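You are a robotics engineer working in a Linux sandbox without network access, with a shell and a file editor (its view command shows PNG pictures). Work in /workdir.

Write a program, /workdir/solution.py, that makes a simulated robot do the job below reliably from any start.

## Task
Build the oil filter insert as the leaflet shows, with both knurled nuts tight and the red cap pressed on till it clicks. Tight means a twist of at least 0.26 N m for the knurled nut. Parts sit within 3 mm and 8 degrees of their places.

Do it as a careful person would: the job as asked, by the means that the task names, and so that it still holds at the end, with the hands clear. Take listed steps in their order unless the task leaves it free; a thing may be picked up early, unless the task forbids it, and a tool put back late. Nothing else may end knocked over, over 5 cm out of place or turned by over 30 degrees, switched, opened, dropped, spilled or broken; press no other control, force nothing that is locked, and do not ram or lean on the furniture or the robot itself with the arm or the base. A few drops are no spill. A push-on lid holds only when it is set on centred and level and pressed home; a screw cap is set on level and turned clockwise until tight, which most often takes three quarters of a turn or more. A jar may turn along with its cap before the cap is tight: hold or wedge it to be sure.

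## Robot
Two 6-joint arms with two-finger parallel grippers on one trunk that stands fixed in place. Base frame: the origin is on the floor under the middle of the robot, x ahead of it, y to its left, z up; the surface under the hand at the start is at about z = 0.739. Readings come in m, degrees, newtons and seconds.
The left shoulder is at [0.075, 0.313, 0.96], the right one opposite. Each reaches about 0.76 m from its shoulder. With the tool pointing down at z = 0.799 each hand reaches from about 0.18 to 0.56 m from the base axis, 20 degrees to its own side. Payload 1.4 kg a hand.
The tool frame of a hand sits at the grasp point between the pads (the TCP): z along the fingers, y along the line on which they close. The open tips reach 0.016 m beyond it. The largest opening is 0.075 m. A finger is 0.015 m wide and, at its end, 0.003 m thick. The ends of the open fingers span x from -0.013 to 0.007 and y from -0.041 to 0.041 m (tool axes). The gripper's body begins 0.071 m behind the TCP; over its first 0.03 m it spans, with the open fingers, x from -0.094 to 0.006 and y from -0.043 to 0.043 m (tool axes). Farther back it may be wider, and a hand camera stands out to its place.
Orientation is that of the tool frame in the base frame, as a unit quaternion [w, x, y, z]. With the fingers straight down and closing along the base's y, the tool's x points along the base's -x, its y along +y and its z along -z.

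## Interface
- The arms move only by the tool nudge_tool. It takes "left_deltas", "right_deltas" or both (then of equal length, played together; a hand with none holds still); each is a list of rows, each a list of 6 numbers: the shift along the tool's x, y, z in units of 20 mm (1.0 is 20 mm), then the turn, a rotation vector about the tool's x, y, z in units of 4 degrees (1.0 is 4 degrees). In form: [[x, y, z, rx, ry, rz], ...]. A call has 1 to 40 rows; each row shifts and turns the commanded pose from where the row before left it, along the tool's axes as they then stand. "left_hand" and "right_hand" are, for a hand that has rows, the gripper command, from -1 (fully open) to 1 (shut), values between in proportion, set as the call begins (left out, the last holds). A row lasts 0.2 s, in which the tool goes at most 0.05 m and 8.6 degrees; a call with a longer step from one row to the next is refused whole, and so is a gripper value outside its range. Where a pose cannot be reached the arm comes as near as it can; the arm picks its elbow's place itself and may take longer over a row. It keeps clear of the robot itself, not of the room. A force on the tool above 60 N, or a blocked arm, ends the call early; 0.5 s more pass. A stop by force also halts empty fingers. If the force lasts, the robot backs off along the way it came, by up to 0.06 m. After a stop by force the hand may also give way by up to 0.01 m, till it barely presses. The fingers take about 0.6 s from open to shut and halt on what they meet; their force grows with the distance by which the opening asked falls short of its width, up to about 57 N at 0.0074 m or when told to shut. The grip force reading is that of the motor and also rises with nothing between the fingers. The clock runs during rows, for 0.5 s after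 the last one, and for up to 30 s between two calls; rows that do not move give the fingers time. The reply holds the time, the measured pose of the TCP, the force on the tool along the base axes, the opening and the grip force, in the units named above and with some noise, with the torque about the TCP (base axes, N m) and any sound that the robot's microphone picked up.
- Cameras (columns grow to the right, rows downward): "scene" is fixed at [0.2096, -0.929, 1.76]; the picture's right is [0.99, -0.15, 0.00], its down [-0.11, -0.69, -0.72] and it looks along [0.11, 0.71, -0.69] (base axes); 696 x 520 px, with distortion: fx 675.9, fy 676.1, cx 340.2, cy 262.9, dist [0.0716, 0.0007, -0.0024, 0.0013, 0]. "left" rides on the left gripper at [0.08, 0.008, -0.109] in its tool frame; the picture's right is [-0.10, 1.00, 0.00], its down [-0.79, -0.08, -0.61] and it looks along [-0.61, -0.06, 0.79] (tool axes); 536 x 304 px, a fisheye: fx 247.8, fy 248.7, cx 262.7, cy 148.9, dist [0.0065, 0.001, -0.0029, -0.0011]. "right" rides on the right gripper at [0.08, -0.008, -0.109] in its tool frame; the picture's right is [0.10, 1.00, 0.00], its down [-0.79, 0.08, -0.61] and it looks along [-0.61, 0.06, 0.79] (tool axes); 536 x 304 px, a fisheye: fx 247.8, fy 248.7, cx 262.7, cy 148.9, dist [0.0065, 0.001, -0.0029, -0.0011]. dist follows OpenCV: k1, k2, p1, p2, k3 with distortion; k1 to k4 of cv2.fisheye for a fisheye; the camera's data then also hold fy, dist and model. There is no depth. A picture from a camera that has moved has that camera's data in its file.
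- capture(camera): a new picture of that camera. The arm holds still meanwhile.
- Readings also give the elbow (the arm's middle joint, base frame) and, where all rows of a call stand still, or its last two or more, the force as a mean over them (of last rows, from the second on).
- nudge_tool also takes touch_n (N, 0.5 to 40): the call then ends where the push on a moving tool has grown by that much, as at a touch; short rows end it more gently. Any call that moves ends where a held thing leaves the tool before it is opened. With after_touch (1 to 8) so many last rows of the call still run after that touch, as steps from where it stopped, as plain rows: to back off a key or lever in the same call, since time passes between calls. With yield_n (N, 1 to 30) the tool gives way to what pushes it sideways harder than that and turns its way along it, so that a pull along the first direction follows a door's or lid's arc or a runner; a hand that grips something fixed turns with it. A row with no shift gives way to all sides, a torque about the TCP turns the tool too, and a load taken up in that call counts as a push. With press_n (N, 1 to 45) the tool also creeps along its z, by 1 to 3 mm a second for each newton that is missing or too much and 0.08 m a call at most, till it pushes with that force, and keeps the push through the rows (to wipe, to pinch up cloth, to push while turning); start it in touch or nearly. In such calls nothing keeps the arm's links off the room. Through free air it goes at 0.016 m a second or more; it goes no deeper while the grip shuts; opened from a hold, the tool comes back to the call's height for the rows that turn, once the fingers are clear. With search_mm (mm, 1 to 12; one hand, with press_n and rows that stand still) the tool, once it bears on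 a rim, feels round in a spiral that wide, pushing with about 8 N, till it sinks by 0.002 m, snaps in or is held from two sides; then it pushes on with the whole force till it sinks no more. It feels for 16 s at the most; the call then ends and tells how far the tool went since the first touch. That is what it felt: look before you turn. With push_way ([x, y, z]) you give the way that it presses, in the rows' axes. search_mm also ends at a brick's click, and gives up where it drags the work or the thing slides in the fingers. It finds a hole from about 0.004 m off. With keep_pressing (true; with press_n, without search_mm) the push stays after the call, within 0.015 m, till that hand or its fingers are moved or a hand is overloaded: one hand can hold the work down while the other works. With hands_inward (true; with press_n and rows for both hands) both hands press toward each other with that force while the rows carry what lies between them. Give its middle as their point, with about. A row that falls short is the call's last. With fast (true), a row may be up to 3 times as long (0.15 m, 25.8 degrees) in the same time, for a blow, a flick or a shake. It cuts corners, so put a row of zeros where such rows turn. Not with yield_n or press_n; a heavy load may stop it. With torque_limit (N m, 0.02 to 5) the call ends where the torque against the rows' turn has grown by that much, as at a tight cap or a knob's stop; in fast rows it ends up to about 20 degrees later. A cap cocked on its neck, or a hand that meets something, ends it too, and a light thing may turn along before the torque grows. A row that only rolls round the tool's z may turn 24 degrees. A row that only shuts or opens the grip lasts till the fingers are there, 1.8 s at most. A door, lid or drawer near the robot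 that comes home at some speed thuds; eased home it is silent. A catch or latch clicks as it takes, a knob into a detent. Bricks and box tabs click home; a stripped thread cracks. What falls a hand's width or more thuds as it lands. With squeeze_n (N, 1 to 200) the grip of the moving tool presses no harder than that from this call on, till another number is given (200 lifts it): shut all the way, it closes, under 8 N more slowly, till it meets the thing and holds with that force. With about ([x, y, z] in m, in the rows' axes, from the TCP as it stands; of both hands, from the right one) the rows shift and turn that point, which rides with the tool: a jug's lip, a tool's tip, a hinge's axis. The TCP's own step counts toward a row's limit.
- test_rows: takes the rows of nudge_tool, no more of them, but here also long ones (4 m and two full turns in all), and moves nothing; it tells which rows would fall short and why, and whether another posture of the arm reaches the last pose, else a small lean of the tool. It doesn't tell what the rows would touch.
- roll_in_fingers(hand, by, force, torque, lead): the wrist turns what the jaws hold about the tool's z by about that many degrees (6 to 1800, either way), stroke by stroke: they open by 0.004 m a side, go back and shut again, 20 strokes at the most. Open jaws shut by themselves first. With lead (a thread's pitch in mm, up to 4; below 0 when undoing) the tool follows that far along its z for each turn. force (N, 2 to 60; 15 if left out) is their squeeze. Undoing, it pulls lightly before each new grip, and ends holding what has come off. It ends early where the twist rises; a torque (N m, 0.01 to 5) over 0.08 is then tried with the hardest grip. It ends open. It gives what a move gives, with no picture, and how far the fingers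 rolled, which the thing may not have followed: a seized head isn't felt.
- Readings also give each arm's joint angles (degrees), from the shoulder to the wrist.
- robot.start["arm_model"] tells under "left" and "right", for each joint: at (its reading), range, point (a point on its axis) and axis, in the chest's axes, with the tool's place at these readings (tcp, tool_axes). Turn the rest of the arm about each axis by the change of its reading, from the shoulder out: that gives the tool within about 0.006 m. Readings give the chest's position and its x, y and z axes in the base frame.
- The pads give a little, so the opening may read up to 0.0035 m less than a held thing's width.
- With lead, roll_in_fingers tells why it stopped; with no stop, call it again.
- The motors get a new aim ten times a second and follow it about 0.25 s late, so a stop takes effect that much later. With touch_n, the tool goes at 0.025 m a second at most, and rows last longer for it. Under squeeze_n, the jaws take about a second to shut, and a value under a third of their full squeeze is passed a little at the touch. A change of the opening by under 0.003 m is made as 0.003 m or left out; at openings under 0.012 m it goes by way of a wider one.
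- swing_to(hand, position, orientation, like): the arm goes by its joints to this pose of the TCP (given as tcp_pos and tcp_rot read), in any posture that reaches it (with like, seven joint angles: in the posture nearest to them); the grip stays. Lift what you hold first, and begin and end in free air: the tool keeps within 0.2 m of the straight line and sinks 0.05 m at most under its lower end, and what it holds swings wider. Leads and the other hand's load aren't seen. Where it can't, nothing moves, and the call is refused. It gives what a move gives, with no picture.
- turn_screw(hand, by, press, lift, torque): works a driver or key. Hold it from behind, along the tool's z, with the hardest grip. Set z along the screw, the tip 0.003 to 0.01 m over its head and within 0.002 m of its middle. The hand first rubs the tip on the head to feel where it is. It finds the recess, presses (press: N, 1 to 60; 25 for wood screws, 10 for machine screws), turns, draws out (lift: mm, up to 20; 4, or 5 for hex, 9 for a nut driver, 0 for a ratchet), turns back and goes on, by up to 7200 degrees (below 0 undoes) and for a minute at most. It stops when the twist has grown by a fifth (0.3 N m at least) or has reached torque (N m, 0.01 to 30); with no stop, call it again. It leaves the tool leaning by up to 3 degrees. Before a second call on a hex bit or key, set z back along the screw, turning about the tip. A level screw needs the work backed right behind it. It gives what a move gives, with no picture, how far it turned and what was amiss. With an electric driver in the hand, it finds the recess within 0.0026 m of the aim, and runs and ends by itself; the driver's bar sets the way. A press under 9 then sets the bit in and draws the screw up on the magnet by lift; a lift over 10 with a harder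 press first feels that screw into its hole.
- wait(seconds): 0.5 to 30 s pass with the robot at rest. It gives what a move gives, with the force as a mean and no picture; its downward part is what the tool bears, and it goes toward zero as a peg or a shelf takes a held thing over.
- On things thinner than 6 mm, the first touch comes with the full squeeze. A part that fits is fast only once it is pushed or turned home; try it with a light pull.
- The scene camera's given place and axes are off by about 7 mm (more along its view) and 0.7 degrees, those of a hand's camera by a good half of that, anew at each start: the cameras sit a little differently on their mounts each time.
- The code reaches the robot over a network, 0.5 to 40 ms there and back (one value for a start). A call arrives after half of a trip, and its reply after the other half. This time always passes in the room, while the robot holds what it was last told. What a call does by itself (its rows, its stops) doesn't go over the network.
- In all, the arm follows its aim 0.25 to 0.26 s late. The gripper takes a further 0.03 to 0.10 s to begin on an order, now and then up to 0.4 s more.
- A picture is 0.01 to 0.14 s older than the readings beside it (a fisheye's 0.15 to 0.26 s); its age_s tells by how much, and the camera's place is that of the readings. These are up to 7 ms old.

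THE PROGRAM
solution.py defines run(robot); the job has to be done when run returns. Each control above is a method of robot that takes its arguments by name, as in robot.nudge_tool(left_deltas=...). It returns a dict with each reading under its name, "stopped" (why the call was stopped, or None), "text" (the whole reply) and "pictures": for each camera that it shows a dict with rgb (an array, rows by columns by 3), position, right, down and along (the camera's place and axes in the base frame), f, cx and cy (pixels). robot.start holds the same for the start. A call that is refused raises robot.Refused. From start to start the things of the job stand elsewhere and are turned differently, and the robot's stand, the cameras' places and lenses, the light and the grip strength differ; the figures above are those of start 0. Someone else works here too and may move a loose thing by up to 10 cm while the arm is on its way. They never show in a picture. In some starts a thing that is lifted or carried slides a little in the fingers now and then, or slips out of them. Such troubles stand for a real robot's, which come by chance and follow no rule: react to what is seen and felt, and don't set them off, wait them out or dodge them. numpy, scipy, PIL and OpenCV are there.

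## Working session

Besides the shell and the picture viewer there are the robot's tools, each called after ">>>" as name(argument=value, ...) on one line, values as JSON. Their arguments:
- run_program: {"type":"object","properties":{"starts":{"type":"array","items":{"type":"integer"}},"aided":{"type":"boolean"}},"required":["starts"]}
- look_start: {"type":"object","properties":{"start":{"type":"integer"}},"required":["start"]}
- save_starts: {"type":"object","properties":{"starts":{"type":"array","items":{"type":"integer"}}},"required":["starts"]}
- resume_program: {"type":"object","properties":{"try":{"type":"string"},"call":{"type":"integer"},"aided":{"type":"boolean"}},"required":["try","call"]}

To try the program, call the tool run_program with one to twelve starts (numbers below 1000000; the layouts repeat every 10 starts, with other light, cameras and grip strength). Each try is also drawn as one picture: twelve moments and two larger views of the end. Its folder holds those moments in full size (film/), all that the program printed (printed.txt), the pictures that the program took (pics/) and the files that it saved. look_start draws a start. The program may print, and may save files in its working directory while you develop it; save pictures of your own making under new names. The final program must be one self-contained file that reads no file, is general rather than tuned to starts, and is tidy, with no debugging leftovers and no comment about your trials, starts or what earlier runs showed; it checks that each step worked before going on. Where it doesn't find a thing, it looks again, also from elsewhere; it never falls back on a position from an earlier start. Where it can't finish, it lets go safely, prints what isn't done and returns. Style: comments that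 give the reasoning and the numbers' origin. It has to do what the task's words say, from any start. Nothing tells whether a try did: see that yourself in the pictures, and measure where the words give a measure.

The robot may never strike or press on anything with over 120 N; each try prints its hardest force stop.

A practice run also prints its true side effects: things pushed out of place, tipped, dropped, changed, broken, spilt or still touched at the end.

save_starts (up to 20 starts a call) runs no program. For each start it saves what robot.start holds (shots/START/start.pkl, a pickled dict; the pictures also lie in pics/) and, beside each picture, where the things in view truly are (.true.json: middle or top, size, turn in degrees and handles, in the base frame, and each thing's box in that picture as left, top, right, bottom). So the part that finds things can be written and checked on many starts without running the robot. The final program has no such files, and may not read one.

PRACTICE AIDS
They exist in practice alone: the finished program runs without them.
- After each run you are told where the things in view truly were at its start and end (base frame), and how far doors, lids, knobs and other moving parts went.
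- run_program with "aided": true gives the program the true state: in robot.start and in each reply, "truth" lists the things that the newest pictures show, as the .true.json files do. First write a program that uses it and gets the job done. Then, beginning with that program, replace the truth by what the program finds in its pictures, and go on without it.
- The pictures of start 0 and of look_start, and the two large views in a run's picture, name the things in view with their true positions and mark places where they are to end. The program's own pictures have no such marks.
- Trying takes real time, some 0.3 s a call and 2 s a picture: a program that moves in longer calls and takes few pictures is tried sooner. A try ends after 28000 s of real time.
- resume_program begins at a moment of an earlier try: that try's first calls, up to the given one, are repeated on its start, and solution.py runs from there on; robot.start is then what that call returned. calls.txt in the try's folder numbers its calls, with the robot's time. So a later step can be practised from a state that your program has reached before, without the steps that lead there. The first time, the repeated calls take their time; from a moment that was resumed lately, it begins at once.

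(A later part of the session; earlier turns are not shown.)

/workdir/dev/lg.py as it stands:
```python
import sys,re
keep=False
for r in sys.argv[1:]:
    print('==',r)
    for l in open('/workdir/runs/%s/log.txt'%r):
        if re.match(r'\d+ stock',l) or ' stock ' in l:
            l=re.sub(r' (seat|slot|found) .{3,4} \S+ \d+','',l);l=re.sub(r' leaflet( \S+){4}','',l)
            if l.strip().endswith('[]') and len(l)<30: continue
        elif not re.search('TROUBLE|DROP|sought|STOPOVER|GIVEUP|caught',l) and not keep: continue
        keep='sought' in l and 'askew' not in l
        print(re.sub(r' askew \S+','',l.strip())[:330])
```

>>> run_program(starts=[62,63,64,65,66,67,68,69,70,71], aided=true)

```text
start 62: the program ran to its end; ended at 3515 s after 1664 calls; force stops 0; side effects: none; picture: runs/058_start62/film.png
truly, at the start (base frame, m): filter candle middle [0.449, 0.291, 0.804], turned -92.0 degrees; filter candle middle [0.505, 0.288, 0.804], turned -92.0 degrees; filter candle middle [0.447, 0.235, 0.804], turned -92.0 degrees; filter candle middle [0.503, 0.232, 0.804], turned -92.0 degrees; filter candle middle [0.492, -0.105, 0.804], turned -83.0 degrees; filter candle middle [0.548, -0.098, 0.804], turned -83.0 degrees; filter candle middle [0.5, -0.161, 0.804], turned -83.0 degrees; filter candle middle [0.555, -0.154, 0.804], turned -83.0 degrees; distance tube middle [0.525, 0.481, 0.815], turned -101.0 degrees; distance tube middle [0.503, 0.367, 0.815], turned -101.0 degrees; bronze bush middle [0.426, 0.449, 0.747], turned -129.0 degrees; drive shaft middle [0.514, 0.424, 0.819], turned -101.0 degrees; top plate middle [0.529, -0.278, 0.744], turned -88.0 degrees; gear wheel middle [0.393, -0.076, 0.74], turned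 79.0 degrees; retaining cap middle [0.583, 0.219, 0.74], turned 79.0 degrees; knurled nut middle [0.527, -0.04, 0.741], turned 82.0 degrees
truly, at the end (base frame, m): filter candle middle [0.619, 0.089, 0.82], turned -135.0 degrees; filter candle middle [0.597, 0.118, 0.82], turned -114.0 degrees; filter candle middle [0.506, 0.085, 0.82], turned 96.0 degrees; filter candle middle [0.507, 0.048, 0.82], turned -119.0 degrees; filter candle middle [0.621, 0.052, 0.82], turned -63.0 degrees; filter candle middle [0.6, 0.021, 0.82], turned -78.0 degrees; filter candle middle [0.527, 0.116, 0.82], turned -62.0 degrees; filter candle middle [0.529, 0.018, 0.82], turned -127.0 degrees; distance tube middle [0.565, 0.007, 0.823], turned -171.0 degrees; distance tube middle [0.561, 0.127, 0.823], turned 180.0 degrees; top plate middle [0.563, 0.069, 0.884], turned -88.0 degrees; gear wheel middle [0.563, 0.07, 0.903], turned 83.0 degrees; retaining cap middle [0.563, 0.069, 0.918], turned 119.0 degrees; knurled nut middle [0.565, 0.008, 0.895], turned 38.0 degrees; knurled nut middle [0.562, 0.128, 0.895], turned -156.0 degrees; red hydraulic hose middle [0.445, -0.408, 0.738]
Looking again, since the bush slipped out of the fingers.
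Looking again, since the shaft slipped out of the fingers.
Found a stray bush.
Found a stray shaft.
Looking again, since the left arm finds no clear way.
Looking again, since the candle slipped out of the fingers.
Found a stray candle.
Looking again, since the candle slipped out of the fingers.
Found a stray candle.
Found a stray candle.
Looking again, since the candle slipped out of the fingers.
Found a stray candle.
Found a stray candle.
Found a stray candle.
Looking again, since the tube slipped out of the fingers.
Found a stray tube.
Looking again, since the tube slipped out of the fingers.
Found a stray tube.
Looking again, since the tube is not where it should be.
Looking again, since the nut slipped out of the fingers.
Looking again, since the cap slipped out of the fingers.
The oil filter insert is built.

start 63: the program ran to its end; ended at 2060 s after 1038 calls; force stops 0; side effects: none; picture: runs/058_start63/film.png
truly, at the start (base frame, m): filter candle middle [0.373, 0.377, 0.802], turned -79.0 degrees; filter candle middle [0.428, 0.388, 0.802], turned -79.0 degrees; filter candle middle [0.384, 0.322, 0.802], turned -79.0 degrees; filter candle middle [0.439, 0.333, 0.802], turned -79.0 degrees; filter candle middle [0.471, -0.008, 0.802], turned -88.0 degrees; filter candle middle [0.527, -0.006, 0.802], turned -88.0 degrees; filter candle middle [0.474, -0.064, 0.802], turned -88.0 degrees; filter candle middle [0.53, -0.062, 0.802], turned -88.0 degrees; distance tube middle [0.377, 0.578, 0.813], turned -94.0 degrees; distance tube middle [0.368, 0.463, 0.813], turned -94.0 degrees; bronze bush middle [0.527, 0.344, 0.745], turned 39.0 degrees; drive shaft middle [0.372, 0.52, 0.817], turned -94.0 degrees; top plate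 middle [0.593, -0.191, 0.742], turned 13.0 degrees; gear wheel middle [0.355, -0.099, 0.738], turned -98.0 degrees; retaining cap middle [0.247, 0.508, 0.738], turned -43.0 degrees; knurled nut middle [0.426, -0.25, 0.739], turned -118.0 degrees
truly, at the end (base frame, m): filter candle middle [0.528, 0.127, 0.818], turned -91.0 degrees; filter candle middle [0.415, 0.119, 0.818], turned 78.0 degrees; filter candle middle [0.501, 0.193, 0.818], turned -124.0 degrees; filter candle middle [0.526, 0.164, 0.818], turned -106.0 degrees; filter candle middle [0.509, 0.096, 0.818], turned -82.0 degrees; filter candle middle [0.438, 0.091, 0.818], turned -82.0 degrees; filter candle middle [0.431, 0.188, 0.818], turned -42.0 degrees; filter candle middle [0.412, 0.156, 0.818], turned -61.0 degrees; distance tube middle [0.465, 0.201, 0.821], turned -135.0 degrees; bronze bush middle [0.47, 0.141, 0.768], turned -11.0 degrees; top plate middle [0.47, 0.141, 0.882], turned -86.0 degrees; gear wheel middle [0.471, 0.141, 0.9], turned -138.0 degrees; retaining cap middle [0.471, 0.141, 0.916], turned -138.0 degrees; knurled nut middle [0.466, 0.202, 0.892], turned -77.0 degrees; knurled nut middle [0.474, 0.082, 0.892], turned 74.0 degrees; shaft holder middle [0.371, 0.518, 0.759], turned -94.0 degrees
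Looking again, since the shaft slipped out of the fingers.
Found a stray shaft.
Looking again, since the candle is not where it should be.
Found a stray candle.
Looking again, since the top plate slipped out of the fingers.
Looking again, since the nut slipped out of the fingers.
Looking again, since the gear slipped out of the fingers.
The oil filter insert is built.

start 64: the program ran to its end; ended at 2701 s after 1263 calls; force stops 0; side effects: none; picture: runs/058_start64/film.png
truly, at the start (base frame, m): filter candle middle [0.325, 0.239, 0.807], turned -107.0 degrees; filter candle middle [0.378, 0.223, 0.807], turned -107.0 degrees; filter candle middle [0.308, 0.186, 0.807], turned -107.0 degrees; filter candle middle [0.362, 0.169, 0.807], turned -107.0 degrees; filter candle middle [0.452, -0.162, 0.807], turned -92.0 degrees; filter candle middle [0.508, -0.164, 0.807], turned -92.0 degrees; filter candle middle [0.45, -0.218, 0.807], turned -92.0 degrees; filter candle middle [0.506, -0.22, 0.807], turned -92.0 degrees; distance tube middle [0.415, 0.426, 0.818], turned -75.0 degrees; distance tube middle [0.444, 0.314, 0.818], turned -75.0 degrees; bronze bush middle [0.561, 0.118, 0.75], turned -82.0 degrees; drive shaft middle [0.43, 0.37, 0.822], turned -75.0 degrees; top plate middle [0.439, -0.354, 0.747], turned -99.0 degrees; gear wheel middle [0.305, -0.095, 0.743], turned -133.0 degrees; retaining cap middle [0.326, 0.014, 0.743], turned -164.0 degrees; knurled nut middle [0.303, -0.349, 0.744], turned 39.0 degrees
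truly, at the end (base frame, m): filter candle middle [0.515, 0.042, 0.823], turned -135.0 degrees; filter candle middle [0.535, 0.01, 0.823], turned -155.0 degrees; filter candle middle [0.185, -0.051, 0.057], turned 154.0 degrees; filter candle middle [0.445, 0.046, 0.823], turned -90.0 degrees; filter candle middle [0.438, -0.05, 0.823], turned -134.0 degrees; filter candle middle [0.532, -0.027, 0.823], turned -74.0 degrees; filter candle middle [0.509, -0.055, 0.823], turned -78.0 degrees; filter candle middle [0.421, 0.018, 0.823], turned -143.0 degrees; distance tube middle [0.481, 0.055, 0.826], turned -110.0 degrees; top plate middle [0.476, -0.005, 0.887], turned -94.0 degrees; gear wheel middle [0.476, -0.005, 0.906], turned -94.0 degrees; retaining cap middle [0.476, -0.005, 0.921], turned -159.0 degrees; knurled nut middle [0.473, -0.064, 0.898], turned 128.0 degrees; knurled nut middle [0.481, 0.055, 0.898], turned 128.0 degrees; red hydraulic hose middle [0.339, -0.472, 0.741]; shaft holder middle [0.428, 0.37, 0.764], turned -75.0 degrees
Looking again, since the candle slipped out of the fingers.
Found a stray candle.
Looking again, since the candle slipped out of the fingers.
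Found a stray candle.
Found a stray candle.
Looking again, since no loose candle is to be seen.
GIVEUP candle no loose candle is to be seen
Looking again, since no loose candle is to be seen.
Looking again, since something keeps the hand from the tube.
Looking again, since the nut slipped out of the fingers.
Found a stray nut.
The oil filter insert is built.

start 65: the program ran to its end; ended at 619 s after 274 calls; force stops 0; side effects: none; picture: runs/058_start65/film.png
truly, at the start (base frame, m): filter candle middle [0.449, 0.222, 0.809], turned -86.0 degrees; filter candle middle [0.504, 0.227, 0.809], turned -86.0 degrees; filter candle middle [0.453, 0.167, 0.809], turned -86.0 degrees; filter candle middle [0.509, 0.171, 0.809], turned -86.0 degrees; filter candle middle [0.376, -0.137, 0.809], turned -101.0 degrees; filter candle middle [0.431, -0.148, 0.809], turned -101.0 degrees; filter candle middle [0.365, -0.192, 0.809], turned -101.0 degrees; filter candle middle [0.42, -0.203, 0.809], turned -101.0 degrees; distance tube middle [0.472, 0.423, 0.819], turned -123.0 degrees; distance tube middle [0.408, 0.326, 0.819], turned -123.0 degrees; bronze bush middle [0.608, 0.251, 0.752], turned -173.0 degrees; drive shaft middle [0.44, 0.374, 0.823], turned -123.0 degrees; top plate middle [0.529, -0.34, 0.748], turned 98.0 degrees; gear wheel middle [0.367, 0.057, 0.744], turned 125.0 degrees; retaining cap middle [0.385, 0.173, 0.745], turned -123.0 degrees; knurled nut middle [0.578, 0.191, 0.745], turned 106.0 degrees
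truly, at the end (base frame, m): filter candle middle [0.448, 0.222, 0.809], turned -87.0 degrees; filter candle middle [0.505, 0.226, 0.809], turned -86.0 degrees; filter candle middle [0.452, 0.166, 0.809], turned -86.0 degrees; filter candle middle [0.508, 0.171, 0.809], turned -86.0 degrees; filter candle middle [0.376, -0.137, 0.809], turned -101.0 degrees; filter candle middle [0.431, -0.148, 0.809], turned -101.0 degrees; filter candle middle [0.365, -0.192, 0.809], turned -101.0 degrees; filter candle middle [0.42, -0.203, 0.809], turned -101.0 degrees; distance tube middle [0.472, 0.423, 0.819], turned -123.0 degrees; distance tube middle [0.408, 0.326, 0.819], turned -123.0 degrees; bronze bush middle [0.54, 0.016, 0.775], turned 159.0 degrees; drive shaft middle [0.485, 0.212, 0.77], turned -172.0 degrees; top plate middle [0.529, -0.34, 0.748], turned 98.0 degrees; gear wheel middle [0.367, 0.057, 0.744], turned 125.0 degrees; retaining cap middle [0.385, 0.173, 0.745], turned -123.0 degrees; knurled nut middle [0.578, 0.191, 0.745], turned 106.0 degrees
Looking again, since the bush is not where it should be.
Looking again, since the shaft slipped out of the fingers.
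Found a stray shaft.
GIVEUP shaft no hand can bring a shaft to its place

start 66: the program ran to its end; ended at 2740 s after 1283 calls; force stops 0; side effects: cf candle on the floor; picture: runs/058_start66/film.png
truly, at the start (base frame, m): filter candle middle [0.467, 0.229, 0.809], turned -103.0 degrees; filter candle middle [0.521, 0.216, 0.809], turned -103.0 degrees; filter candle middle [0.454, 0.174, 0.809], turned -103.0 degrees; filter candle middle [0.509, 0.162, 0.809], turned -103.0 degrees; filter candle middle [0.424, -0.158, 0.809], turned -87.0 degrees; filter candle middle [0.48, -0.155, 0.809], turned -87.0 degrees; filter candle middle [0.427, -0.214, 0.809], turned -87.0 degrees; filter candle middle [0.482, -0.211, 0.809], turned -87.0 degrees; distance tube middle [0.567, 0.418, 0.82], turned -94.0 degrees; distance tube middle [0.559, 0.302, 0.82], turned -94.0 degrees; bronze bush middle [0.383, 0.063, 0.752], turned -48.0 degrees; drive shaft middle [0.563, 0.36, 0.824], turned -94.0 degrees; top plate middle [0.616, -0.35, 0.748], turned 3.0 degrees; gear wheel middle [0.385, -0.041, 0.744], turned -11.0 degrees; retaining cap middle [0.467, 0.347, 0.745], turned -15.0 degrees; knurled nut middle [0.456, 0.099, 0.745], turned 171.0 degrees
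truly, at the end (base frame, m): filter candle middle [0.537, 0.038, 0.825], turned -93.0 degrees; filter candle middle [0.628, 0.004, 0.825], turned -132.0 degrees; filter candle middle [0.607, 0.035, 0.825], turned -108.0 degrees; filter candle middle [0.514, 0.008, 0.825], turned -118.0 degrees; filter candle middle [0.627, -0.033, 0.825], turned -69.0 degrees; filter candle middle [0.534, -0.059, 0.825], turned -102.0 degrees; filter candle middle [0.604, -0.062, 0.825], turned -78.0 degrees; distance tube middle [0.569, -0.072, 0.828], turned -111.0 degrees; distance tube middle [0.572, 0.047, 0.828], turned -157.0 degrees; bronze bush middle [0.571, -0.013, 0.775], turned -39.0 degrees; top plate middle [0.571, -0.012, 0.889], turned 88.0 degrees; gear wheel middle [0.571, -0.013, 0.907], turned 1.0 degrees; retaining cap middle [0.571, -0.013, 0.923], turned -50.0 degrees; knurled nut middle [0.573, 0.047, 0.899], turned 171.0 degrees; knurled nut middle [0.569, -0.073, 0.899], turned -78.0 degrees; red hydraulic hose middle [0.411, -0.437, 0.743]
Looking again, since the candle slipped out of the fingers.
Looking again, since no loose candle is to be seen.
GIVEUP candle no loose candle is to be seen
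Looking again, since no loose candle is to be seen.
Looking again, since the tube slipped out of the fingers.
Found a stray tube.
Looking again, since the fingers missed the tube.
Found a stray tube.
Looking again, since the gear slipped out of the fingers.
The oil filter insert is built.

start 67: the program ran to its end; ended at 3170 s after 1445 calls; force stops 0; side effects: none; picture: runs/058_start67/film.png
truly, at the start (base frame, m): filter candle middle [0.372, 0.3, 0.815], turned -92.0 degrees; filter candle middle [0.428, 0.298, 0.815], turned -92.0 degrees; filter candle middle [0.37, 0.244, 0.815], turned -92.0 degrees; filter candle middle [0.426, 0.242, 0.815], turned -92.0 degrees; filter candle middle [0.489, -0.063, 0.815], turned -73.0 degrees; filter candle middle [0.543, -0.047, 0.815], turned -73.0 degrees; filter candle middle [0.506, -0.117, 0.815], turned -73.0 degrees; filter candle middle [0.56, -0.1, 0.815], turned -73.0 degrees; distance tube middle [0.535, 0.511, 0.825], turned -84.0 degrees; distance tube middle [0.547, 0.396, 0.825], turned -84.0 degrees; bronze bush middle [0.33, 0.011, 0.758], turned 0.0 degrees; drive shaft middle [0.541, 0.454, 0.83], turned -84.0 degrees; top plate middle [0.496, -0.264, 0.754], turned 108.0 degrees; gear wheel middle [0.347, -0.24, 0.75], turned 151.0 degrees; retaining cap middle [0.577, 0.26, 0.751], turned 59.0 degrees; knurled nut middle [0.427, -0.043, 0.751], turned 101.0 degrees
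truly, at the end (base frame, m): filter candle middle [0.582, 0.08, 0.831], turned -114.0 degrees; filter candle middle [0.483, 0.138, 0.831], turned -65.0 degrees; filter candle middle [0.554, 0.145, 0.831], turned -103.0 degrees; filter candle middle [0.578, 0.117, 0.831], turned -79.0 degrees; filter candle middle [0.464, 0.105, 0.831], turned -65.0 degrees; filter candle middle [0.563, 0.049, 0.831], turned -64.0 degrees; filter candle middle [0.493, 0.042, 0.831], turned -94.0 degrees; distance tube middle [0.517, 0.152, 0.833], turned -111.0 degrees; distance tube middle [0.53, 0.033, 0.833], turned -95.0 degrees; top plate middle [0.524, 0.093, 0.895], turned 96.0 degrees; gear wheel middle [0.523, 0.092, 0.913], turned -176.0 degrees; retaining cap middle [0.523, 0.092, 0.928], turned 85.0 degrees; knurled nut middle [0.517, 0.153, 0.905], turned 52.0 degrees; knurled nut middle [0.53, 0.034, 0.905], turned 136.0 degrees; red hydraulic hose middle [0.466, -0.416, 0.749]; red hydraulic hose middle [0.483, -0.575, 0.749]
Looking again, since the candle slipped out of the fingers.
Looking again, since the candle slipped out of the fingers.
Found a stray candle.
Found a stray candle.
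Looking again, since no loose candle is to be seen.
Found a stray candle.
GIVEUP candle the candle is not where it should be
Looking again, since the candle is not where it should be.
Looking again, since the tube slipped out of the fingers.
Found a stray tube.
Looking again, since the top plate slipped out of the fingers.
Looking again, since the nut slipped out of the fingers.
Looking again, since the cap slipped out of the fingers.
The oil filter insert is built.

start 68: the program ran to its end; ended at 1108 s after 437 calls; force stops 0; side effects: none; picture: runs/058_start68/film.png
truly, at the start (base frame, m): filter candle middle [0.413, 0.223, 0.81], turned -73.0 degrees; filter candle middle [0.467, 0.239, 0.81], turned -73.0 degrees; filter candle middle [0.429, 0.169, 0.81], turned -73.0 degrees; filter candle middle [0.483, 0.185, 0.81], turned -73.0 degrees; filter candle middle [0.418, -0.133, 0.81], turned -87.0 degrees; filter candle middle [0.474, -0.13, 0.81], turned -87.0 degrees; filter candle middle [0.421, -0.189, 0.81], turned -87.0 degrees; filter candle middle [0.477, -0.186, 0.81], turned -87.0 degrees; distance tube middle [0.525, 0.437, 0.821], turned -58.0 degrees; distance tube middle [0.587, 0.339, 0.821], turned -58.0 degrees; bronze bush middle [0.427, 0.379, 0.753], turned 179.0 degrees; drive shaft middle [0.556, 0.388, 0.825], turned -58.0 degrees; top plate middle [0.53, -0.344, 0.749], turned -73.0 degrees; gear wheel middle [0.339, -0.216, 0.745], turned 96.0 degrees; retaining cap middle [0.321, 0.046, 0.746], turned 51.0 degrees; knurled nut middle [0.345, -0.008, 0.746], turned 63.0 degrees
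truly, at the end (base frame, m): filter candle middle [0.414, 0.223, 0.81], turned -74.0 degrees; filter candle middle [0.468, 0.24, 0.81], turned -71.0 degrees; filter candle middle [0.429, 0.17, 0.81], turned -74.0 degrees; filter candle middle [0.483, 0.185, 0.81], turned -60.0 degrees; filter candle middle [0.418, -0.133, 0.81], turned -87.0 degrees; filter candle middle [0.474, -0.13, 0.81], turned -87.0 degrees; filter candle middle [0.421, -0.189, 0.81], turned -87.0 degrees; filter candle middle [0.477, -0.186, 0.81], turned -87.0 degrees; distance tube middle [0.524, 0.434, 0.821], turned -48.0 degrees; distance tube middle [0.586, 0.337, 0.821], turned -61.0 degrees; bronze bush middle [0.367, 0.311, 0.754], turned 139.0 degrees; drive shaft middle [0.556, 0.386, 0.825], turned -66.0 degrees; top plate middle [0.53, -0.344, 0.749], turned -73.0 degrees; gear wheel middle [0.339, -0.216, 0.745], turned 96.0 degrees; retaining cap middle [0.321, 0.046, 0.746], turned 51.0 degrees; knurled nut middle [0.345, -0.008, 0.746], turned 63.0 degrees
Looking again, since the bush slipped out of the fingers.
Found a stray bush.
Looking again, since the left arm fell short.
Found a stray bush.
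Found a stray candle.
Looking again, since the bush has rolled off.
Found a stray bush.
Looking again, since something keeps the hand from the bush.
Found a stray bush.
GIVEUP bush the left arm was stopped in row 6 (left hand): the arm was blocked (forearm on something outside); the commanded pose is now the measured one

start 69: the program ran to its end; ended at 478 s after 209 calls; force stops 0; side effects: none; picture: runs/058_start69/film.png
truly, at the start (base frame, m): filter candle middle [0.502, 0.186, 0.812], turned -86.0 degrees; filter candle middle [0.558, 0.19, 0.812], turned -86.0 degrees; filter candle middle [0.506, 0.13, 0.812], turned -86.0 degrees; filter candle middle [0.562, 0.134, 0.812], turned -86.0 degrees; filter candle middle [0.382, -0.18, 0.812], turned -78.0 degrees; filter candle middle [0.437, -0.168, 0.812], turned -78.0 degrees; filter candle middle [0.394, -0.235, 0.812], turned -78.0 degrees; filter candle middle [0.448, -0.223, 0.812], turned -78.0 degrees; distance tube middle [0.493, 0.395, 0.823], turned -54.0 degrees; distance tube middle [0.561, 0.302, 0.823], turned -54.0 degrees; bronze bush middle [0.394, 0.274, 0.755], turned -54.0 degrees; drive shaft middle [0.527, 0.349, 0.827], turned -54.0 degrees; top plate middle [0.648, -0.341, 0.751], turned -169.0 degrees; gear wheel middle [0.503, -0.373, 0.747], turned -107.0 degrees; retaining cap middle [0.446, -0.061, 0.748], turned -177.0 degrees; knurled nut middle [0.482, 0.067, 0.748], turned -161.0 degrees
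truly, at the end (base frame, m): filter candle middle [0.502, 0.186, 0.812], turned -86.0 degrees; filter candle middle [0.558, 0.19, 0.812], turned -86.0 degrees; filter candle middle [0.506, 0.13, 0.812], turned -86.0 degrees; filter candle middle [0.562, 0.134, 0.812], turned -86.0 degrees; filter candle middle [0.382, -0.18, 0.812], turned -78.0 degrees; filter candle middle [0.437, -0.168, 0.812], turned -78.0 degrees; filter candle middle [0.394, -0.235, 0.812], turned -78.0 degrees; filter candle middle [0.448, -0.223, 0.812], turned -78.0 degrees; distance tube middle [0.492, 0.395, 0.823], turned -53.0 degrees; distance tube middle [0.561, 0.302, 0.823], turned -53.0 degrees; bronze bush middle [0.56, -0.042, 0.778], turned -68.0 degrees; drive shaft middle [0.688, 0.176, 0.75], turned 89.0 degrees; top plate middle [0.648, -0.341, 0.751], turned -169.0 degrees; gear wheel middle [0.503, -0.373, 0.747], turned -107.0 degrees; retaining cap middle [0.446, -0.061, 0.748], turned -177.0 degrees; knurled nut middle [0.482, 0.067, 0.748], turned -161.0 degrees
Looking again, since the shaft slipped out of the fingers.
Found a stray shaft.
GIVEUP shaft no hand can bring a shaft to its place

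start 70: the program ran to its end; ended at 2581 s after 1260 calls; force stops 0; side effects: cf candle on the floor; picture: runs/058_start70/film.png
truly, at the start (base frame, m): filter candle middle [0.41, 0.287, 0.811], turned -86.0 degrees; filter candle middle [0.465, 0.291, 0.811], turned -86.0 degrees; filter candle middle [0.414, 0.231, 0.811], turned -86.0 degrees; filter candle middle [0.47, 0.235, 0.811], turned -86.0 degrees; filter candle middle [0.38, -0.123, 0.811], turned -89.0 degrees; filter candle middle [0.436, -0.122, 0.811], turned -89.0 degrees; filter candle middle [0.381, -0.179, 0.811], turned -89.0 degrees; filter candle middle [0.437, -0.178, 0.811], turned -89.0 degrees; distance tube middle [0.312, 0.464, 0.821], turned -84.0 degrees; distance tube middle [0.324, 0.348, 0.821], turned -84.0 degrees; bronze bush middle [0.312, 0.239, 0.754], turned -147.0 degrees; drive shaft middle [0.318, 0.406, 0.826], turned -84.0 degrees; top plate middle [0.48, -0.3, 0.75], turned -93.0 degrees; gear wheel middle [0.312, 0.013, 0.746], turned 176.0 degrees; retaining cap middle [0.409, 0.397, 0.747], turned -70.0 degrees; knurled nut middle [0.315, -0.076, 0.747], turned -8.0 degrees
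truly, at the end (base frame, m): filter candle middle [0.505, 0.102, 0.827], turned -108.0 degrees; filter candle middle [0.435, 0.097, 0.827], turned -67.0 degrees; filter candle middle [0.529, 0.074, 0.827], turned -128.0 degrees; filter candle middle [0.442, 0.001, 0.827], turned -104.0 degrees; filter candle middle [0.532, 0.037, 0.827], turned -74.0 degrees; filter candle middle [0.415, 0.066, 0.827], turned -55.0 degrees; filter candle middle [0.512, 0.005, 0.827], turned -71.0 degrees; distance tube middle [0.47, 0.112, 0.829], turned -94.0 degrees; distance tube middle [0.479, -0.009, 0.829], turned -130.0 degrees; top plate middle [0.474, 0.051, 0.891], turned -86.0 degrees; gear wheel middle [0.474, 0.051, 0.909], turned -170.0 degrees; retaining cap middle [0.474, 0.051, 0.924], turned -62.0 degrees; knurled nut middle [0.469, 0.111, 0.901], turned 26.0 degrees; knurled nut middle [0.478, -0.009, 0.901], turned 161.0 degrees; shaft holder middle [0.317, 0.406, 0.767], turned -83.0 degrees; red hydraulic hose middle [0.376, -0.448, 0.744]
Looking again, since the shaft slipped out of the fingers.
Found a stray shaft.
Looking again, since the candle slipped out of the fingers.
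GIVEUP candle no loose candle is to be seen
Looking again, since no loose candle is to be seen.
Looking again, since the top plate slipped out of the fingers.
Found a stray top plate.
Looking again, since the gear slipped out of the fingers.
Looking again, since the gear is not where it should be.
Looking again, since the cap slipped out of the fingers.
Looking again, since the cap does not sit right in the fingers.
The oil filter insert is built.

start 71: the program ran to its end; ended at 2923 s after 1411 calls; force stops 0; side effects: none; picture: runs/058_start71/film.png
truly, at the start (base frame, m): filter candle middle [0.487, 0.209, 0.806], turned -94.0 degrees; filter candle middle [0.543, 0.205, 0.806], turned -94.0 degrees; filter candle middle [0.484, 0.153, 0.806], turned -94.0 degrees; filter candle middle [0.54, 0.149, 0.806], turned -94.0 degrees; filter candle middle [0.498, -0.122, 0.806], turned -103.0 degrees; filter candle middle [0.552, -0.135, 0.806], turned -103.0 degrees; filter candle middle [0.485, -0.177, 0.806], turned -103.0 degrees; filter candle middle [0.54, -0.19, 0.806], turned -103.0 degrees; distance tube middle [0.491, 0.444, 0.816], turned -116.0 degrees; distance tube middle [0.439, 0.34, 0.816], turned -116.0 degrees; bronze bush middle [0.631, 0.158, 0.749], turned -132.0 degrees; drive shaft middle [0.465, 0.392, 0.82], turned -116.0 degrees; top plate middle [0.524, -0.329, 0.745], turned -96.0 degrees; gear wheel middle [0.376, -0.211, 0.741], turned -92.0 degrees; retaining cap middle [0.686, 0.289, 0.742], turned 158.0 degrees; knurled nut middle [0.408, 0.106, 0.742], turned -160.0 degrees
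truly, at the end (base frame, m): filter candle middle [0.529, -0.015, 0.822], turned -69.0 degrees; filter candle middle [0.531, 0.022, 0.822], turned -118.0 degrees; filter candle middle [0.642, -0.022, 0.822], turned -110.0 degrees; filter candle middle [0.555, 0.05, 0.822], turned -79.0 degrees; filter candle middle [0.549, -0.047, 0.822], turned -129.0 degrees; filter candle middle [0.626, 0.046, 0.822], turned -84.0 degrees; filter candle middle [0.646, 0.015, 0.822], turned -94.0 degrees; filter candle middle [0.62, -0.051, 0.822], turned -89.0 degrees; distance tube middle [0.584, -0.06, 0.824], turned -106.0 degrees; distance tube middle [0.591, 0.061, 0.824], turned -178.0 degrees; bronze bush middle [0.588, 0.0, 0.772], turned -73.0 degrees; top plate middle [0.588, 0.0, 0.885], turned -94.0 degrees; gear wheel middle [0.588, 0.0, 0.904], turned -123.0 degrees; retaining cap middle [0.588, -0.001, 0.919], turned 159.0 degrees; knurled nut middle [0.591, 0.06, 0.896], turned -154.0 degrees; knurled nut middle [0.583, -0.06, 0.896], turned 122.0 degrees
Looking again, since the bush slipped out of the fingers.
Found a stray bush.
Looking again, since the shaft slipped out of the fingers.
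Found a stray shaft.
Looking again, since the candle slipped out of the fingers.
Looking again, since the candle is not where it should be.
Found a stray candle.
Looking again, since the candle slipped out of the fingers.
Found a stray candle.
Looking again, since the candle slipped out of the fingers.
Found a stray candle.
Looking again, since the tube slipped out of the fingers.
Found a stray tube.
Looking again, since the nut slipped out of the fingers.
Looking again, since the gear slipped out of the fingers.
Found a stray gear.
Looking again, since the cap slipped out of the fingers.
The oil filter insert is built.
```

```bash
cd /workdir; cd dev; python3 lg.py 058_start62 058_start64 058_start65 058_start67 058_start68 058_start69
```

```text
== 058_start62
109 bush l 25/23  seen 0.3,0.8,0.5 76 at 0.9,0.5,1.6 grip 0.1,-0.3,-0.5 74  DROP 122 [-72.  63. 237.] TROUBLE 124 the bush slipped out of the fingers
sought bush -135.3,129.0,14.2 180 70 183 bush l 145/23 STOPOVER seen -0.8,0.2,1.0 98 at -0.2,0.2,-1.0 grip 0.8,-0.1,-0.7 97 B grip 0.3,-0.0,-0.2 83  hover 0.9,-1.3,2.4 end -0.1,-0.8,0.3 sought bush -177.3,-246.7,15.1 68 73
217 bush r 40/23  seen -0.8,-0.3,0.7 76 at -0.2,0.0,-0.2 grip 0.3,0.2,0.1 74  grip 0.6,0.0,-1.0 79 B hover 0.2,0.7,20.7 caught 0.9,-0.0,14.9 end 2.0,0.5,16.4 grip 0.2,0.0,-0.5 85 B grip -0.2,-0.0,0.3 86 B grip 0.2,0.1,-0.2 85 B grip 0.2,-0.1,-0.2 85 B hover -0.1,0.7,17.1 caught 3.0,2.6,16.7 end 0.7,-0.9,-0.2 seen -0.6,-0.1,0.6 8
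264 shaft l 30/92  seen 0.4,0.7,-0.4 79 at 0.7,0.5,-0.1 grip 0.2,-0.3,-0.7 81  grip 0.0,-0.0,-0.2 78  grip 0.0,0.2,-0.1 80 B hover -0.4,-0.2,28.8 end 0.2,0.5,0.6 TROUBLE 291 the shaft slipped out of the fingers
342 stock 16 lacking ['bush', 'shaft']
sought bush -5.9,0.4,53.9 79 79  sought shaf -173.2,136.1,9.6 93 75 362 bush l 105/23 STOPOVER seen -0.5,1.1,0.6 84 at -1.7,0.7,-2.3 grip -0.1,-0.3,0.1 75 B grip -0.3,0.0,0.1 68  hover -0.3,-0.1,2.7 end -0.6,-0.1,0.5 sought bush -178.2,350.3,15.3 68 73
421 shaft l -65/70  seen 1.1,-0.4,-0.4 71 at 0.6,-0.1,0.0 grip -0.0,-0.2,-0.6 74  grip 1.2,0.3,0.3 74 B hover -0.4,-0.3,30.8 caught -0.2,-0.8,26.5 end -0.6,1.0,22.7 grip -0.3,0.2,0.3 74 B grip -0.3,-0.0,0.0 69 B grip 0.5,-0.1,-0.3 77 B hover 0.3,-0.6,29.1 end 1.1,0.1,2.1 seen -0.3,0.6,0.9 76
465 candl l 40/78  TROUBLE 465 the left arm finds no clear way
545 candl r 50/98  seen -0.5,1.0,0.0 79 at -1.3,1.1,-1.0 grip -0.7,-0.6,-0.2 82 B DROP 558 [   3. -212.  132.] TROUBLE 560 the candle slipped out of the fingers
610 stock 16 lacking ['candle']
sought cand 2.3,-212.9,87.7 0 84 619 candl r 50/98  seen -0.8,0.1,0.1 84 at 0.7,-0.4,-0.1 grip -0.7,0.5,0.2 78 B grip 0.1,-0.3,0.0 88  hover 0.2,-0.1,20.0 end 0.1,-0.3,0.2 seen -1.7,-1.1,-0.4 74
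645 candl l 30/98  seen 0.2,0.4,0.3 80 at 0.3,0.6,0.4 grip 0.6,-0.6,-1.1 78 B DROP 658 [28. 79. 88.] TROUBLE 660 the candle slipped out of the fingers
709 stock 16 lacking ['candle']
sought cap 11.2,143.9,7.3 1 80  sought cand 2.3,-212.4,87.1 0 83  sought cand 25.1,168.1,10.7 90 72 739 candl l 30/98  seen -0.6,-0.5,0.9 85 at 1.5,-0.8,1.6 grip 0.0,0.7,-0.3 80 B grip -0.1,-0.2,0.2 73  hover -0.4,-0.3,18.1 end 0.3,1.2,-0.2 seen 0.2,1.3,-0.1 82
792 candl l 20/78  seen -0.1,-1.1,0.9 84 at 1.9,-1.3,0.2 grip 0.8,0.2,-0.9 70 B DROP 805 [-46.  85.  84.] TROUBLE 807 the candle slipped out of the fingers
856 stock 16 lacking ['candle']
sought cand 2.5,-213.1,87.2 0 84  sought cand 25.0,168.3,11.3 90 68  sought cand -164.0,105.5,10.8 90 68 884 candl r 40/78  seen -0.3,0.1,0.7 87 at -1.0,0.2,-0.7 grip -0.1,0.1,0.0 73 B grip 19.2,0.0,22.7 78  grip -0.0,-0.1,-0.1 74  hover 1.0,1.7,21.9 end 1.2,0.3,-0.4 seen 0.5,0.1,-0.1 73
967 candl l -80/78 STOPOVER seen 1.1,0.3,-0.2 63 at -0.8,0.1,-1.0 grip -0.4,0.8,0.6 74  grip 0.1,-0.3,0.5 80  hover 0.2,0.3,3.5 end 0.9,-0.2,-0.0 sought cand -178.3,339.7,8.1 89 60
1026 tube l 50/70  seen 0.2,-0.2,0.2 81 at 1.0,0.7,0.7 grip 0.6,-0.4,-0.5 91  DROP 1038 [ -3. 208. 114.] TROUBLE 1040 the tube slipped out of the fingers
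1089 stock 16 lacking ['tube']
sought tube -4.0,207.3,50.3 0 89 1099 tube l 50/70  seen 3.6,-1.1,-0.2 85 at 0.4,-0.0,0.0 grip 2.1,-0.3,-3.0 84  grip 0.3,-0.2,-0.3 88  hover -1.2,0.4,122.9 end 0.8,-0.3,0.7 seen -0.1,-0.1,0.6 68
1130 tube l 45/83  seen 0.6,0.7,-0.0 84 at -0.5,-0.3,-1.9 grip 0.1,-1.3,-0.5 85  DROP 1142 [ 28. 292. 121.] TROUBLE 1144 the tube slipped out of the fingers
1193 stock 16 lacking ['tube']
sought tube 58.0,227.8,6.2 90 76 1203 tube l -110/50 STOPOVER seen -0.1,-0.2,0.6 97 at -0.2,0.1,-0.7 grip 0.9,-0.2,-0.6 89  grip -0.1,0.1,0.3 94  hover 0.2,0.5,2.7 end 0.1,0.5,0.3 sought tube -177.6,349.4,7.5 90 74
1236 tube l 75/50 STOPOVER seen -1.6,1.3,0.6 94 at -0.2,0.2,-0.7 grip -0.4,-0.4,-0.1 93  grip -0.0,-0.0,-0.2 93  hover -0.7,0.3,3.1 end -0.5,0.2,-0.4 sought tube -171.9,80.5,7.2 90 76
1268 tube l 60/94  seen 0.1,-0.2,0.7 96 at -0.2,0.2,-0.7 grip 0.6,-0.7,0.6 96  grip -2.9,-0.6,4.1 99  hover 0.2,0.3,125.6 caught 4.0,-2.3,119.2 end 2.5,-1.8,120.1 grip 0.8,0.2,-1.1 95  grip 0.7,0.1,-1.0 95  grip 0.7,0.1,-0.8 97  hover -0.1,-1.9,124.7 end 3.5,-1.2,1.4 seen 0.0,0.0,0.0 0 TROUBLE 1317 the tube is not where it shoul
1392 nut l 25/9  seen 1.1,-0.3,-0.0 89 at 0.4,0.5,-0.1 grip 0.4,-0.2,-0.4 82  DROP 1405 [-113.   -5.  143.] TROUBLE 1407 the nut slipped out of the fingers
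sought nut -124.4,4.1,12.6 90 74 1466 nut r 60/9  seen 1.7,0.7,-0.2 80 at -0.1,-0.0,-0.4 grip -0.5,0.6,0.5 84  grip -0.0,-1.0,0.2 79  hover -0.7,-0.2,12.5 end 1.3,1.0,2.1 seen 0.9,1.8,0.7 80
1559 cap l 35/8  seen -0.3,0.1,-0.3 86 at 1.3,-0.4,1.1 grip 2.0,-0.2,-3.4 51  DROP 1571 [ 12. 144.  31.] TROUBLE 1573 the cap slipped out of the fingers
sought cap 14.7,142.2,7.0 1 89 1632 cap l 35/8  seen 0.6,-1.4,-0.1 89 at -0.9,-0.1,-0.4 grip -0.5,-0.2,0.5 63  grip -0.3,-0.1,0.3 96  hover -0.7,0.2,13.1 end 0.4,0.1,-0.3 22 0.4,0.9,-1.6  36 0.8,1.3,-2.7 snap seen -1.3,1.8,-0.2 90
== 058_start64
243 candl r 20/98  seen -0.6,0.2,0.5 80 at 0.6,0.7,0.3 grip 0.1,-0.2,-0.5 82 B DROP 256 [  52. -194.   43.] TROUBLE 258 the candle slipped out of the fingers
308 stock 16 lacking ['candle']
sought cand 57.2,-137.8,34.7 90 76 317 candl r 25/98  seen -0.5,1.2,0.4 88 at 1.0,0.5,0.5 grip -1.0,0.1,-0.4 82 B grip -0.1,0.4,0.2 77 B hover 0.4,0.9,19.6 end 0.5,0.6,0.2 seen 0.1,0.1,-0.3 76
370 candl l 20/78  seen 0.6,-0.5,0.9 91 at -1.3,0.9,-1.2 grip -0.5,-0.6,-0.6 68  DROP 382 [-93.  78. 135.] TROUBLE 384 the candle slipped out of the fingers
433 stock 16 lacking ['candle']
sought cand 57.5,-137.2,34.3 90 70  sought cand 80.2,-460.1,53.3 2 37  sought cand 99.7,-448.9,9.0 92 34  sought cand 153.7,-163.3,16.4 96 41 519 stock 32 lacking ['candle']
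sought cand 57.2,-137.4,34.5 90 71  sought cand 117.6,-452.0,7.4 91 44  sought cand 110.2,-453.1,7.4 87 35  sought cand 92.2,-451.7,11.1 91 41 555 candl r 15/78  seen -0.2,-0.4,0.8 88 at 0.7,0.5,0.2 grip 0.1,0.8,-0.7 76 B grip -0.1,-0.3,0.1 67 B hover 0.6,0.0,18.7 end -0.4,-0.1,0.6 seen -1.0,-0.1,0.4 70
581 candl r 115/78 STOPOVER seen -0.2,0.5,-0.1 85 at -0.0,-0.3,-0.7 grip -0.1,0.4,-0.1 73 B grip 0.2,0.3,-0.4 81  hover -0.8,0.1,2.7 end 0.3,-0.1,-0.2 sought cand -178.5,-239.4,10.8 90 73
614 candl r 60/78  seen -1.0,-0.0,0.9 68 at -1.1,-0.3,0.4 grip 0.1,1.0,0.3 67  grip 1.2,-1.2,-2.7 72  hover -0.5,-0.4,18.7 caught 6.0,4.8,15.8 end 2.1,1.2,15.1 grip -1.0,0.9,2.3 70  grip -0.4,0.1,0.8 77  grip 1.3,-1.0,-2.8 71  hover 0.7,0.3,20.5 caught 5.2,4.4,15.8 end 0.2,1.5,15.2 grip 0.7,-0.0,-1.6 76  grip -1.1,0.7,2.6 64  gr
TROUBLE 676 no loose candle is to be seen
726 stock 16 lacking ['candle']
sought cand 122.1,-452.0,8.8 90 39  sought cand -251.2,-417.5,13.7 89 40  sought cand -253.0,-421.2,15.8 90 35 803 stock 32 lacking ['candle']
sought cand 128.9,-453.2,13.5 91 43  sought cand -235.5,-438.2,13.1 89 33  sought cand 97.2,-455.3,51.1 1 36  GIVEUP 831 no loose candle is to be seen
TROUBLE 831 no loose candle is to be seen
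881 stock 16 lacking ['tube']
881 tube l 45/70  seen -9.1,-1.1,-0.0 58 at 2.9,-0.9,6.4 TROUBLE 888 something keeps the hand from the tube
1103 nut r 20/9  seen 0.2,-0.3,-0.1 69 at 0.3,-0.6,1.2 grip -0.4,0.7,0.6 82  DROP 1116 [  12. -147.  145.] TROUBLE 1118 the nut slipped out of the fingers
1168 stock 16 lacking ['nut']
sought nut 11.0,-147.1,31.9 1 80 1177 nut r 20/9  seen -0.2,0.3,0.4 88 at -1.1,-1.1,-0.9 grip -0.1,0.4,0.4 84 B grip -0.5,0.0,0.3 80  hover -0.3,0.3,12.0 end 0.4,0.4,1.0 seen -0.3,0.3,0.9 81
== 058_start65
109 bush l 35/23  seen -0.4,-7.6,-0.0 15 TROUBLE 113 the bush is not where it should be
sought bush 134.2,275.3,14.6 2 74 172 bush l 45/23  seen -0.2,-0.2,0.3 69 at -1.0,0.3,-0.6 grip -0.9,-0.9,0.6 81  grip 0.0,-0.0,0.1 82  grip 0.4,0.1,-0.1 72 B hover 0.9,-0.1,21.0 end 0.5,-0.5,0.2 seen 0.1,0.5,0.4 87
201 shaft l 40/92  seen 0.2,0.5,-0.6 86 at -0.2,0.2,-0.1 grip -0.3,-0.1,0.1 88  DROP 213 [-93. 208. 172.] TROUBLE 215 the shaft slipped out of the fingers
264 stock 16 lacking ['shaft']
sought shaf -69.4,190.4,31.8 92 57  GIVEUP 274 no hand can bring a shaft to its place
== 058_start67
109 bush l 15/23  seen 0.6,0.6,0.5 62 at -0.1,0.6,-0.3 grip -0.5,-0.3,-0.6 60 B grip -0.7,-0.1,0.5 77 B hover 0.1,0.0,21.3 end -0.0,-0.7,0.0 seen -1.2,-0.8,-0.4 83
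162 candl l 30/78  seen 0.2,-0.9,0.5 75 at 1.4,-0.6,0.8 grip 0.1,-0.6,-0.7 67 B DROP 174 [-117.  204.  207.] TROUBLE 176 the candle slipped out of the fingers
225 stock 16 lacking ['candle']
sought cand 78.7,-441.3,55.2 2 33  sought cand 98.3,-456.7,51.3 1 35  sought cand -226.0,-23.3,7.1 87 32 303 stock 32 lacking ['candle']
sought cand 98.0,-452.0,12.1 91 36  sought cand 84.2,-468.2,7.7 87 37  sought cand 158.1,-255.8,54.2 3 34 330 candl l 30/78  seen -1.3,1.4,0.0 75 at 0.0,0.3,0.2 grip 0.1,-0.5,0.1 63 B grip 0.0,-0.3,0.1 62 B hover -0.1,-0.2,19.4 end -0.0,-0.2,-0.1 seen -0.2,0.1,0.1 78
492 candl r 30/78  seen -0.5,-0.0,-0.1 85 at -0.0,0.3,-0.1 grip -0.0,0.5,-0.4 80 B DROP 504 [-38. -81. 182.] TROUBLE 506 the candle slipped out of the fingers
556 stock 16 lacking ['candle']
sought nut -139.8,-113.6,7.8 1 78  sought cand -127.2,-162.5,10.7 90 68  sought cand 142.3,-452.5,13.8 90 41  sought cand -55.3,12.0,117.7 2 44  sought cand 134.5,12.3,12.1 88 40 654 stock 32 lacking ['candle']
sought cand -125.5,-158.1,11.0 90 73  sought cand 120.8,-444.9,9.3 89 39  sought cand 119.8,-453.2,10.7 87 38  sought cand 88.2,-438.5,14.7 87 38 690 candl r -45/112  seen -0.0,0.5,0.4 77 at -0.6,-0.1,-1.0 grip 1.3,-2.8,1.7 83 B grip 0.3,2.3,-0.7 81  hover -0.6,0.5,17.1 end 1.3,-1.0,0.9 seen 0.4,-0.4,0.2 84
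TROUBLE 716 no loose candle is to be seen
767 stock 16 lacking ['candle']
sought cand 131.4,-444.8,9.7 92 39  sought cand 127.9,-451.4,12.4 89 45  sought cand 120.8,-446.0,9.1 90 37 844 stock 32 lacking ['candle']
sought cand -73.1,12.4,107.2 2 58 853 candl l 20/98  seen 1.9,4.5,-0.2 45 GIVEUP 858 the candle is not where it should be
TROUBLE 858 the candle is not where it should be
907 stock 16 lacking ['tube']
907 tube l 25/83  seen 0.5,0.5,-0.4 83 at -0.4,-0.6,-1.5 grip -0.1,-0.3,-0.4 77  DROP 920 [ 55. 235.  95.] TROUBLE 922 the tube slipped out of the fingers
971 stock 16 lacking ['tube']
sought tube 55.3,235.9,50.2 0 86 981 tube l 25/83  seen 0.3,0.2,-0.3 79 at -0.0,0.1,0.2 grip -0.4,-0.3,-0.1 74  grip 0.1,0.0,0.0 74  grip -0.4,-0.1,0.3 78  hover -0.4,0.0,124.4 end 1.9,0.2,-0.0 seen -0.0,-0.2,-0.4 72
1096 top p r 50/15  seen 0.2,0.5,0.0 91 at -0.3,0.0,-0.4 grip 0.4,0.3,-0.0 84  DROP 1108 [ -26. -322.   38.] TROUBLE 1110 the top plate slipped out of the fingers
1186 nut l 15/9  seen -0.2,1.0,-0.3 67 at -0.3,1.4,-1.1 grip -0.7,-0.3,0.3 68  DROP 1199 [-116. -105.  120.] TROUBLE 1201 the nut slipped out of the fingers
sought nut -117.6,-100.1,7.6 0 76 1259 nut l 15/9  seen 0.2,1.1,-0.3 75 at -1.2,0.5,-0.7 grip -0.5,-0.3,0.0 79  grip -0.0,0.0,-0.2 80  hover -0.6,-1.1,12.8 end 0.2,0.3,1.4 seen -0.0,0.4,0.8 77
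1340 cap l 25/8  seen -0.8,0.5,0.1 84 at -0.8,0.3,-1.3 grip -0.4,-0.2,0.1 71  DROP 1352 [ 73. 161.  16.] TROUBLE 1354 the cap slipped out of the fingers
sought cap 74.6,161.6,7.3 0 82 1413 cap l 25/8  seen -0.1,-0.3,0.1 92 at 0.5,0.0,1.1 grip -0.4,-0.2,-0.3 80  grip -0.0,-0.2,0.1 82  hover 0.2,-0.1,10.5 end 0.6,-0.3,-0.2 22 -0.3,-0.5,-0.9  36 -0.4,-0.2,-1.8 snap seen -1.1,-0.3,-0.1 80
== 058_start68
109 bush l 20/23  seen -0.6,-0.6,0.9 67 at -0.8,0.4,-0.8 grip -0.6,-0.5,0.4 69  DROP 122 [-47. 219. 161.] TROUBLE 124 the bush slipped out of the fingers
173 stock 16 lacking ['bush', 'candle']
sought bush -33.0,213.6,36.3 173 52  sought cand 136.6,-452.1,46.8 1 34  sought cand 98.8,-445.4,10.3 90 40  TROUBLE 207 the left arm fell short
256 stock 32 lacking ['bush', 'candle']
sought bush -33.0,214.3,38.4 174 55  sought cand -36.5,181.9,71.4 0 87 275 bush l 135/23 STOPOVER seen -0.0,-0.7,0.0 69 at 0.0,0.8,0.3 grip -0.7,-0.7,-1.0 88 B grip 1.3,-0.2,1.1 90  hover -0.7,0.4,2.8 end 3.1,0.5,0.2 sought bush -153.6,312.3,18.2 90 35  TROUBLE 307 the bush has rolled off
356 stock 16 lacking ['bush']
sought bush -151.9,307.2,18.0 90 67 366 bush l 60/23  seen -1.4,-0.5,0.2 69 at 21.0,5.8,16.4 TROUBLE 372 something keeps the hand from the bush
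421 stock 16 lacking ['bush']
sought bush -157.9,301.8,15.6 66 70 431 bush l 35/23  seen -1.1,-0.3,-0.2 60 GIVEUP 437 the left arm was stopped in row 6 (left hand): the arm was blocked (forearm on something outside); the commanded pose is now the measured one
== 058_start69
109 bush l 35/23  seen -0.1,0.8,1.2 78 at 1.2,-0.1,0.9 grip -0.5,-0.2,0.1 84 B grip 0.5,-0.1,-0.8 83 B hover -1.5,-1.2,18.4 end 0.5,0.9,-0.0 seen -0.4,0.5,0.1 88
136 shaft l 45/70  seen 0.8,0.8,0.6 81 at -1.6,0.3,-0.4 grip 0.2,-0.3,-0.4 79  DROP 148 [ 31. 350. 184.] TROUBLE 150 the shaft slipped out of the fingers
199 stock 16 lacking ['shaft']
sought shaf 147.4,205.7,9.9 92 65  GIVEUP 209 no hand can bring a shaft to its place
```

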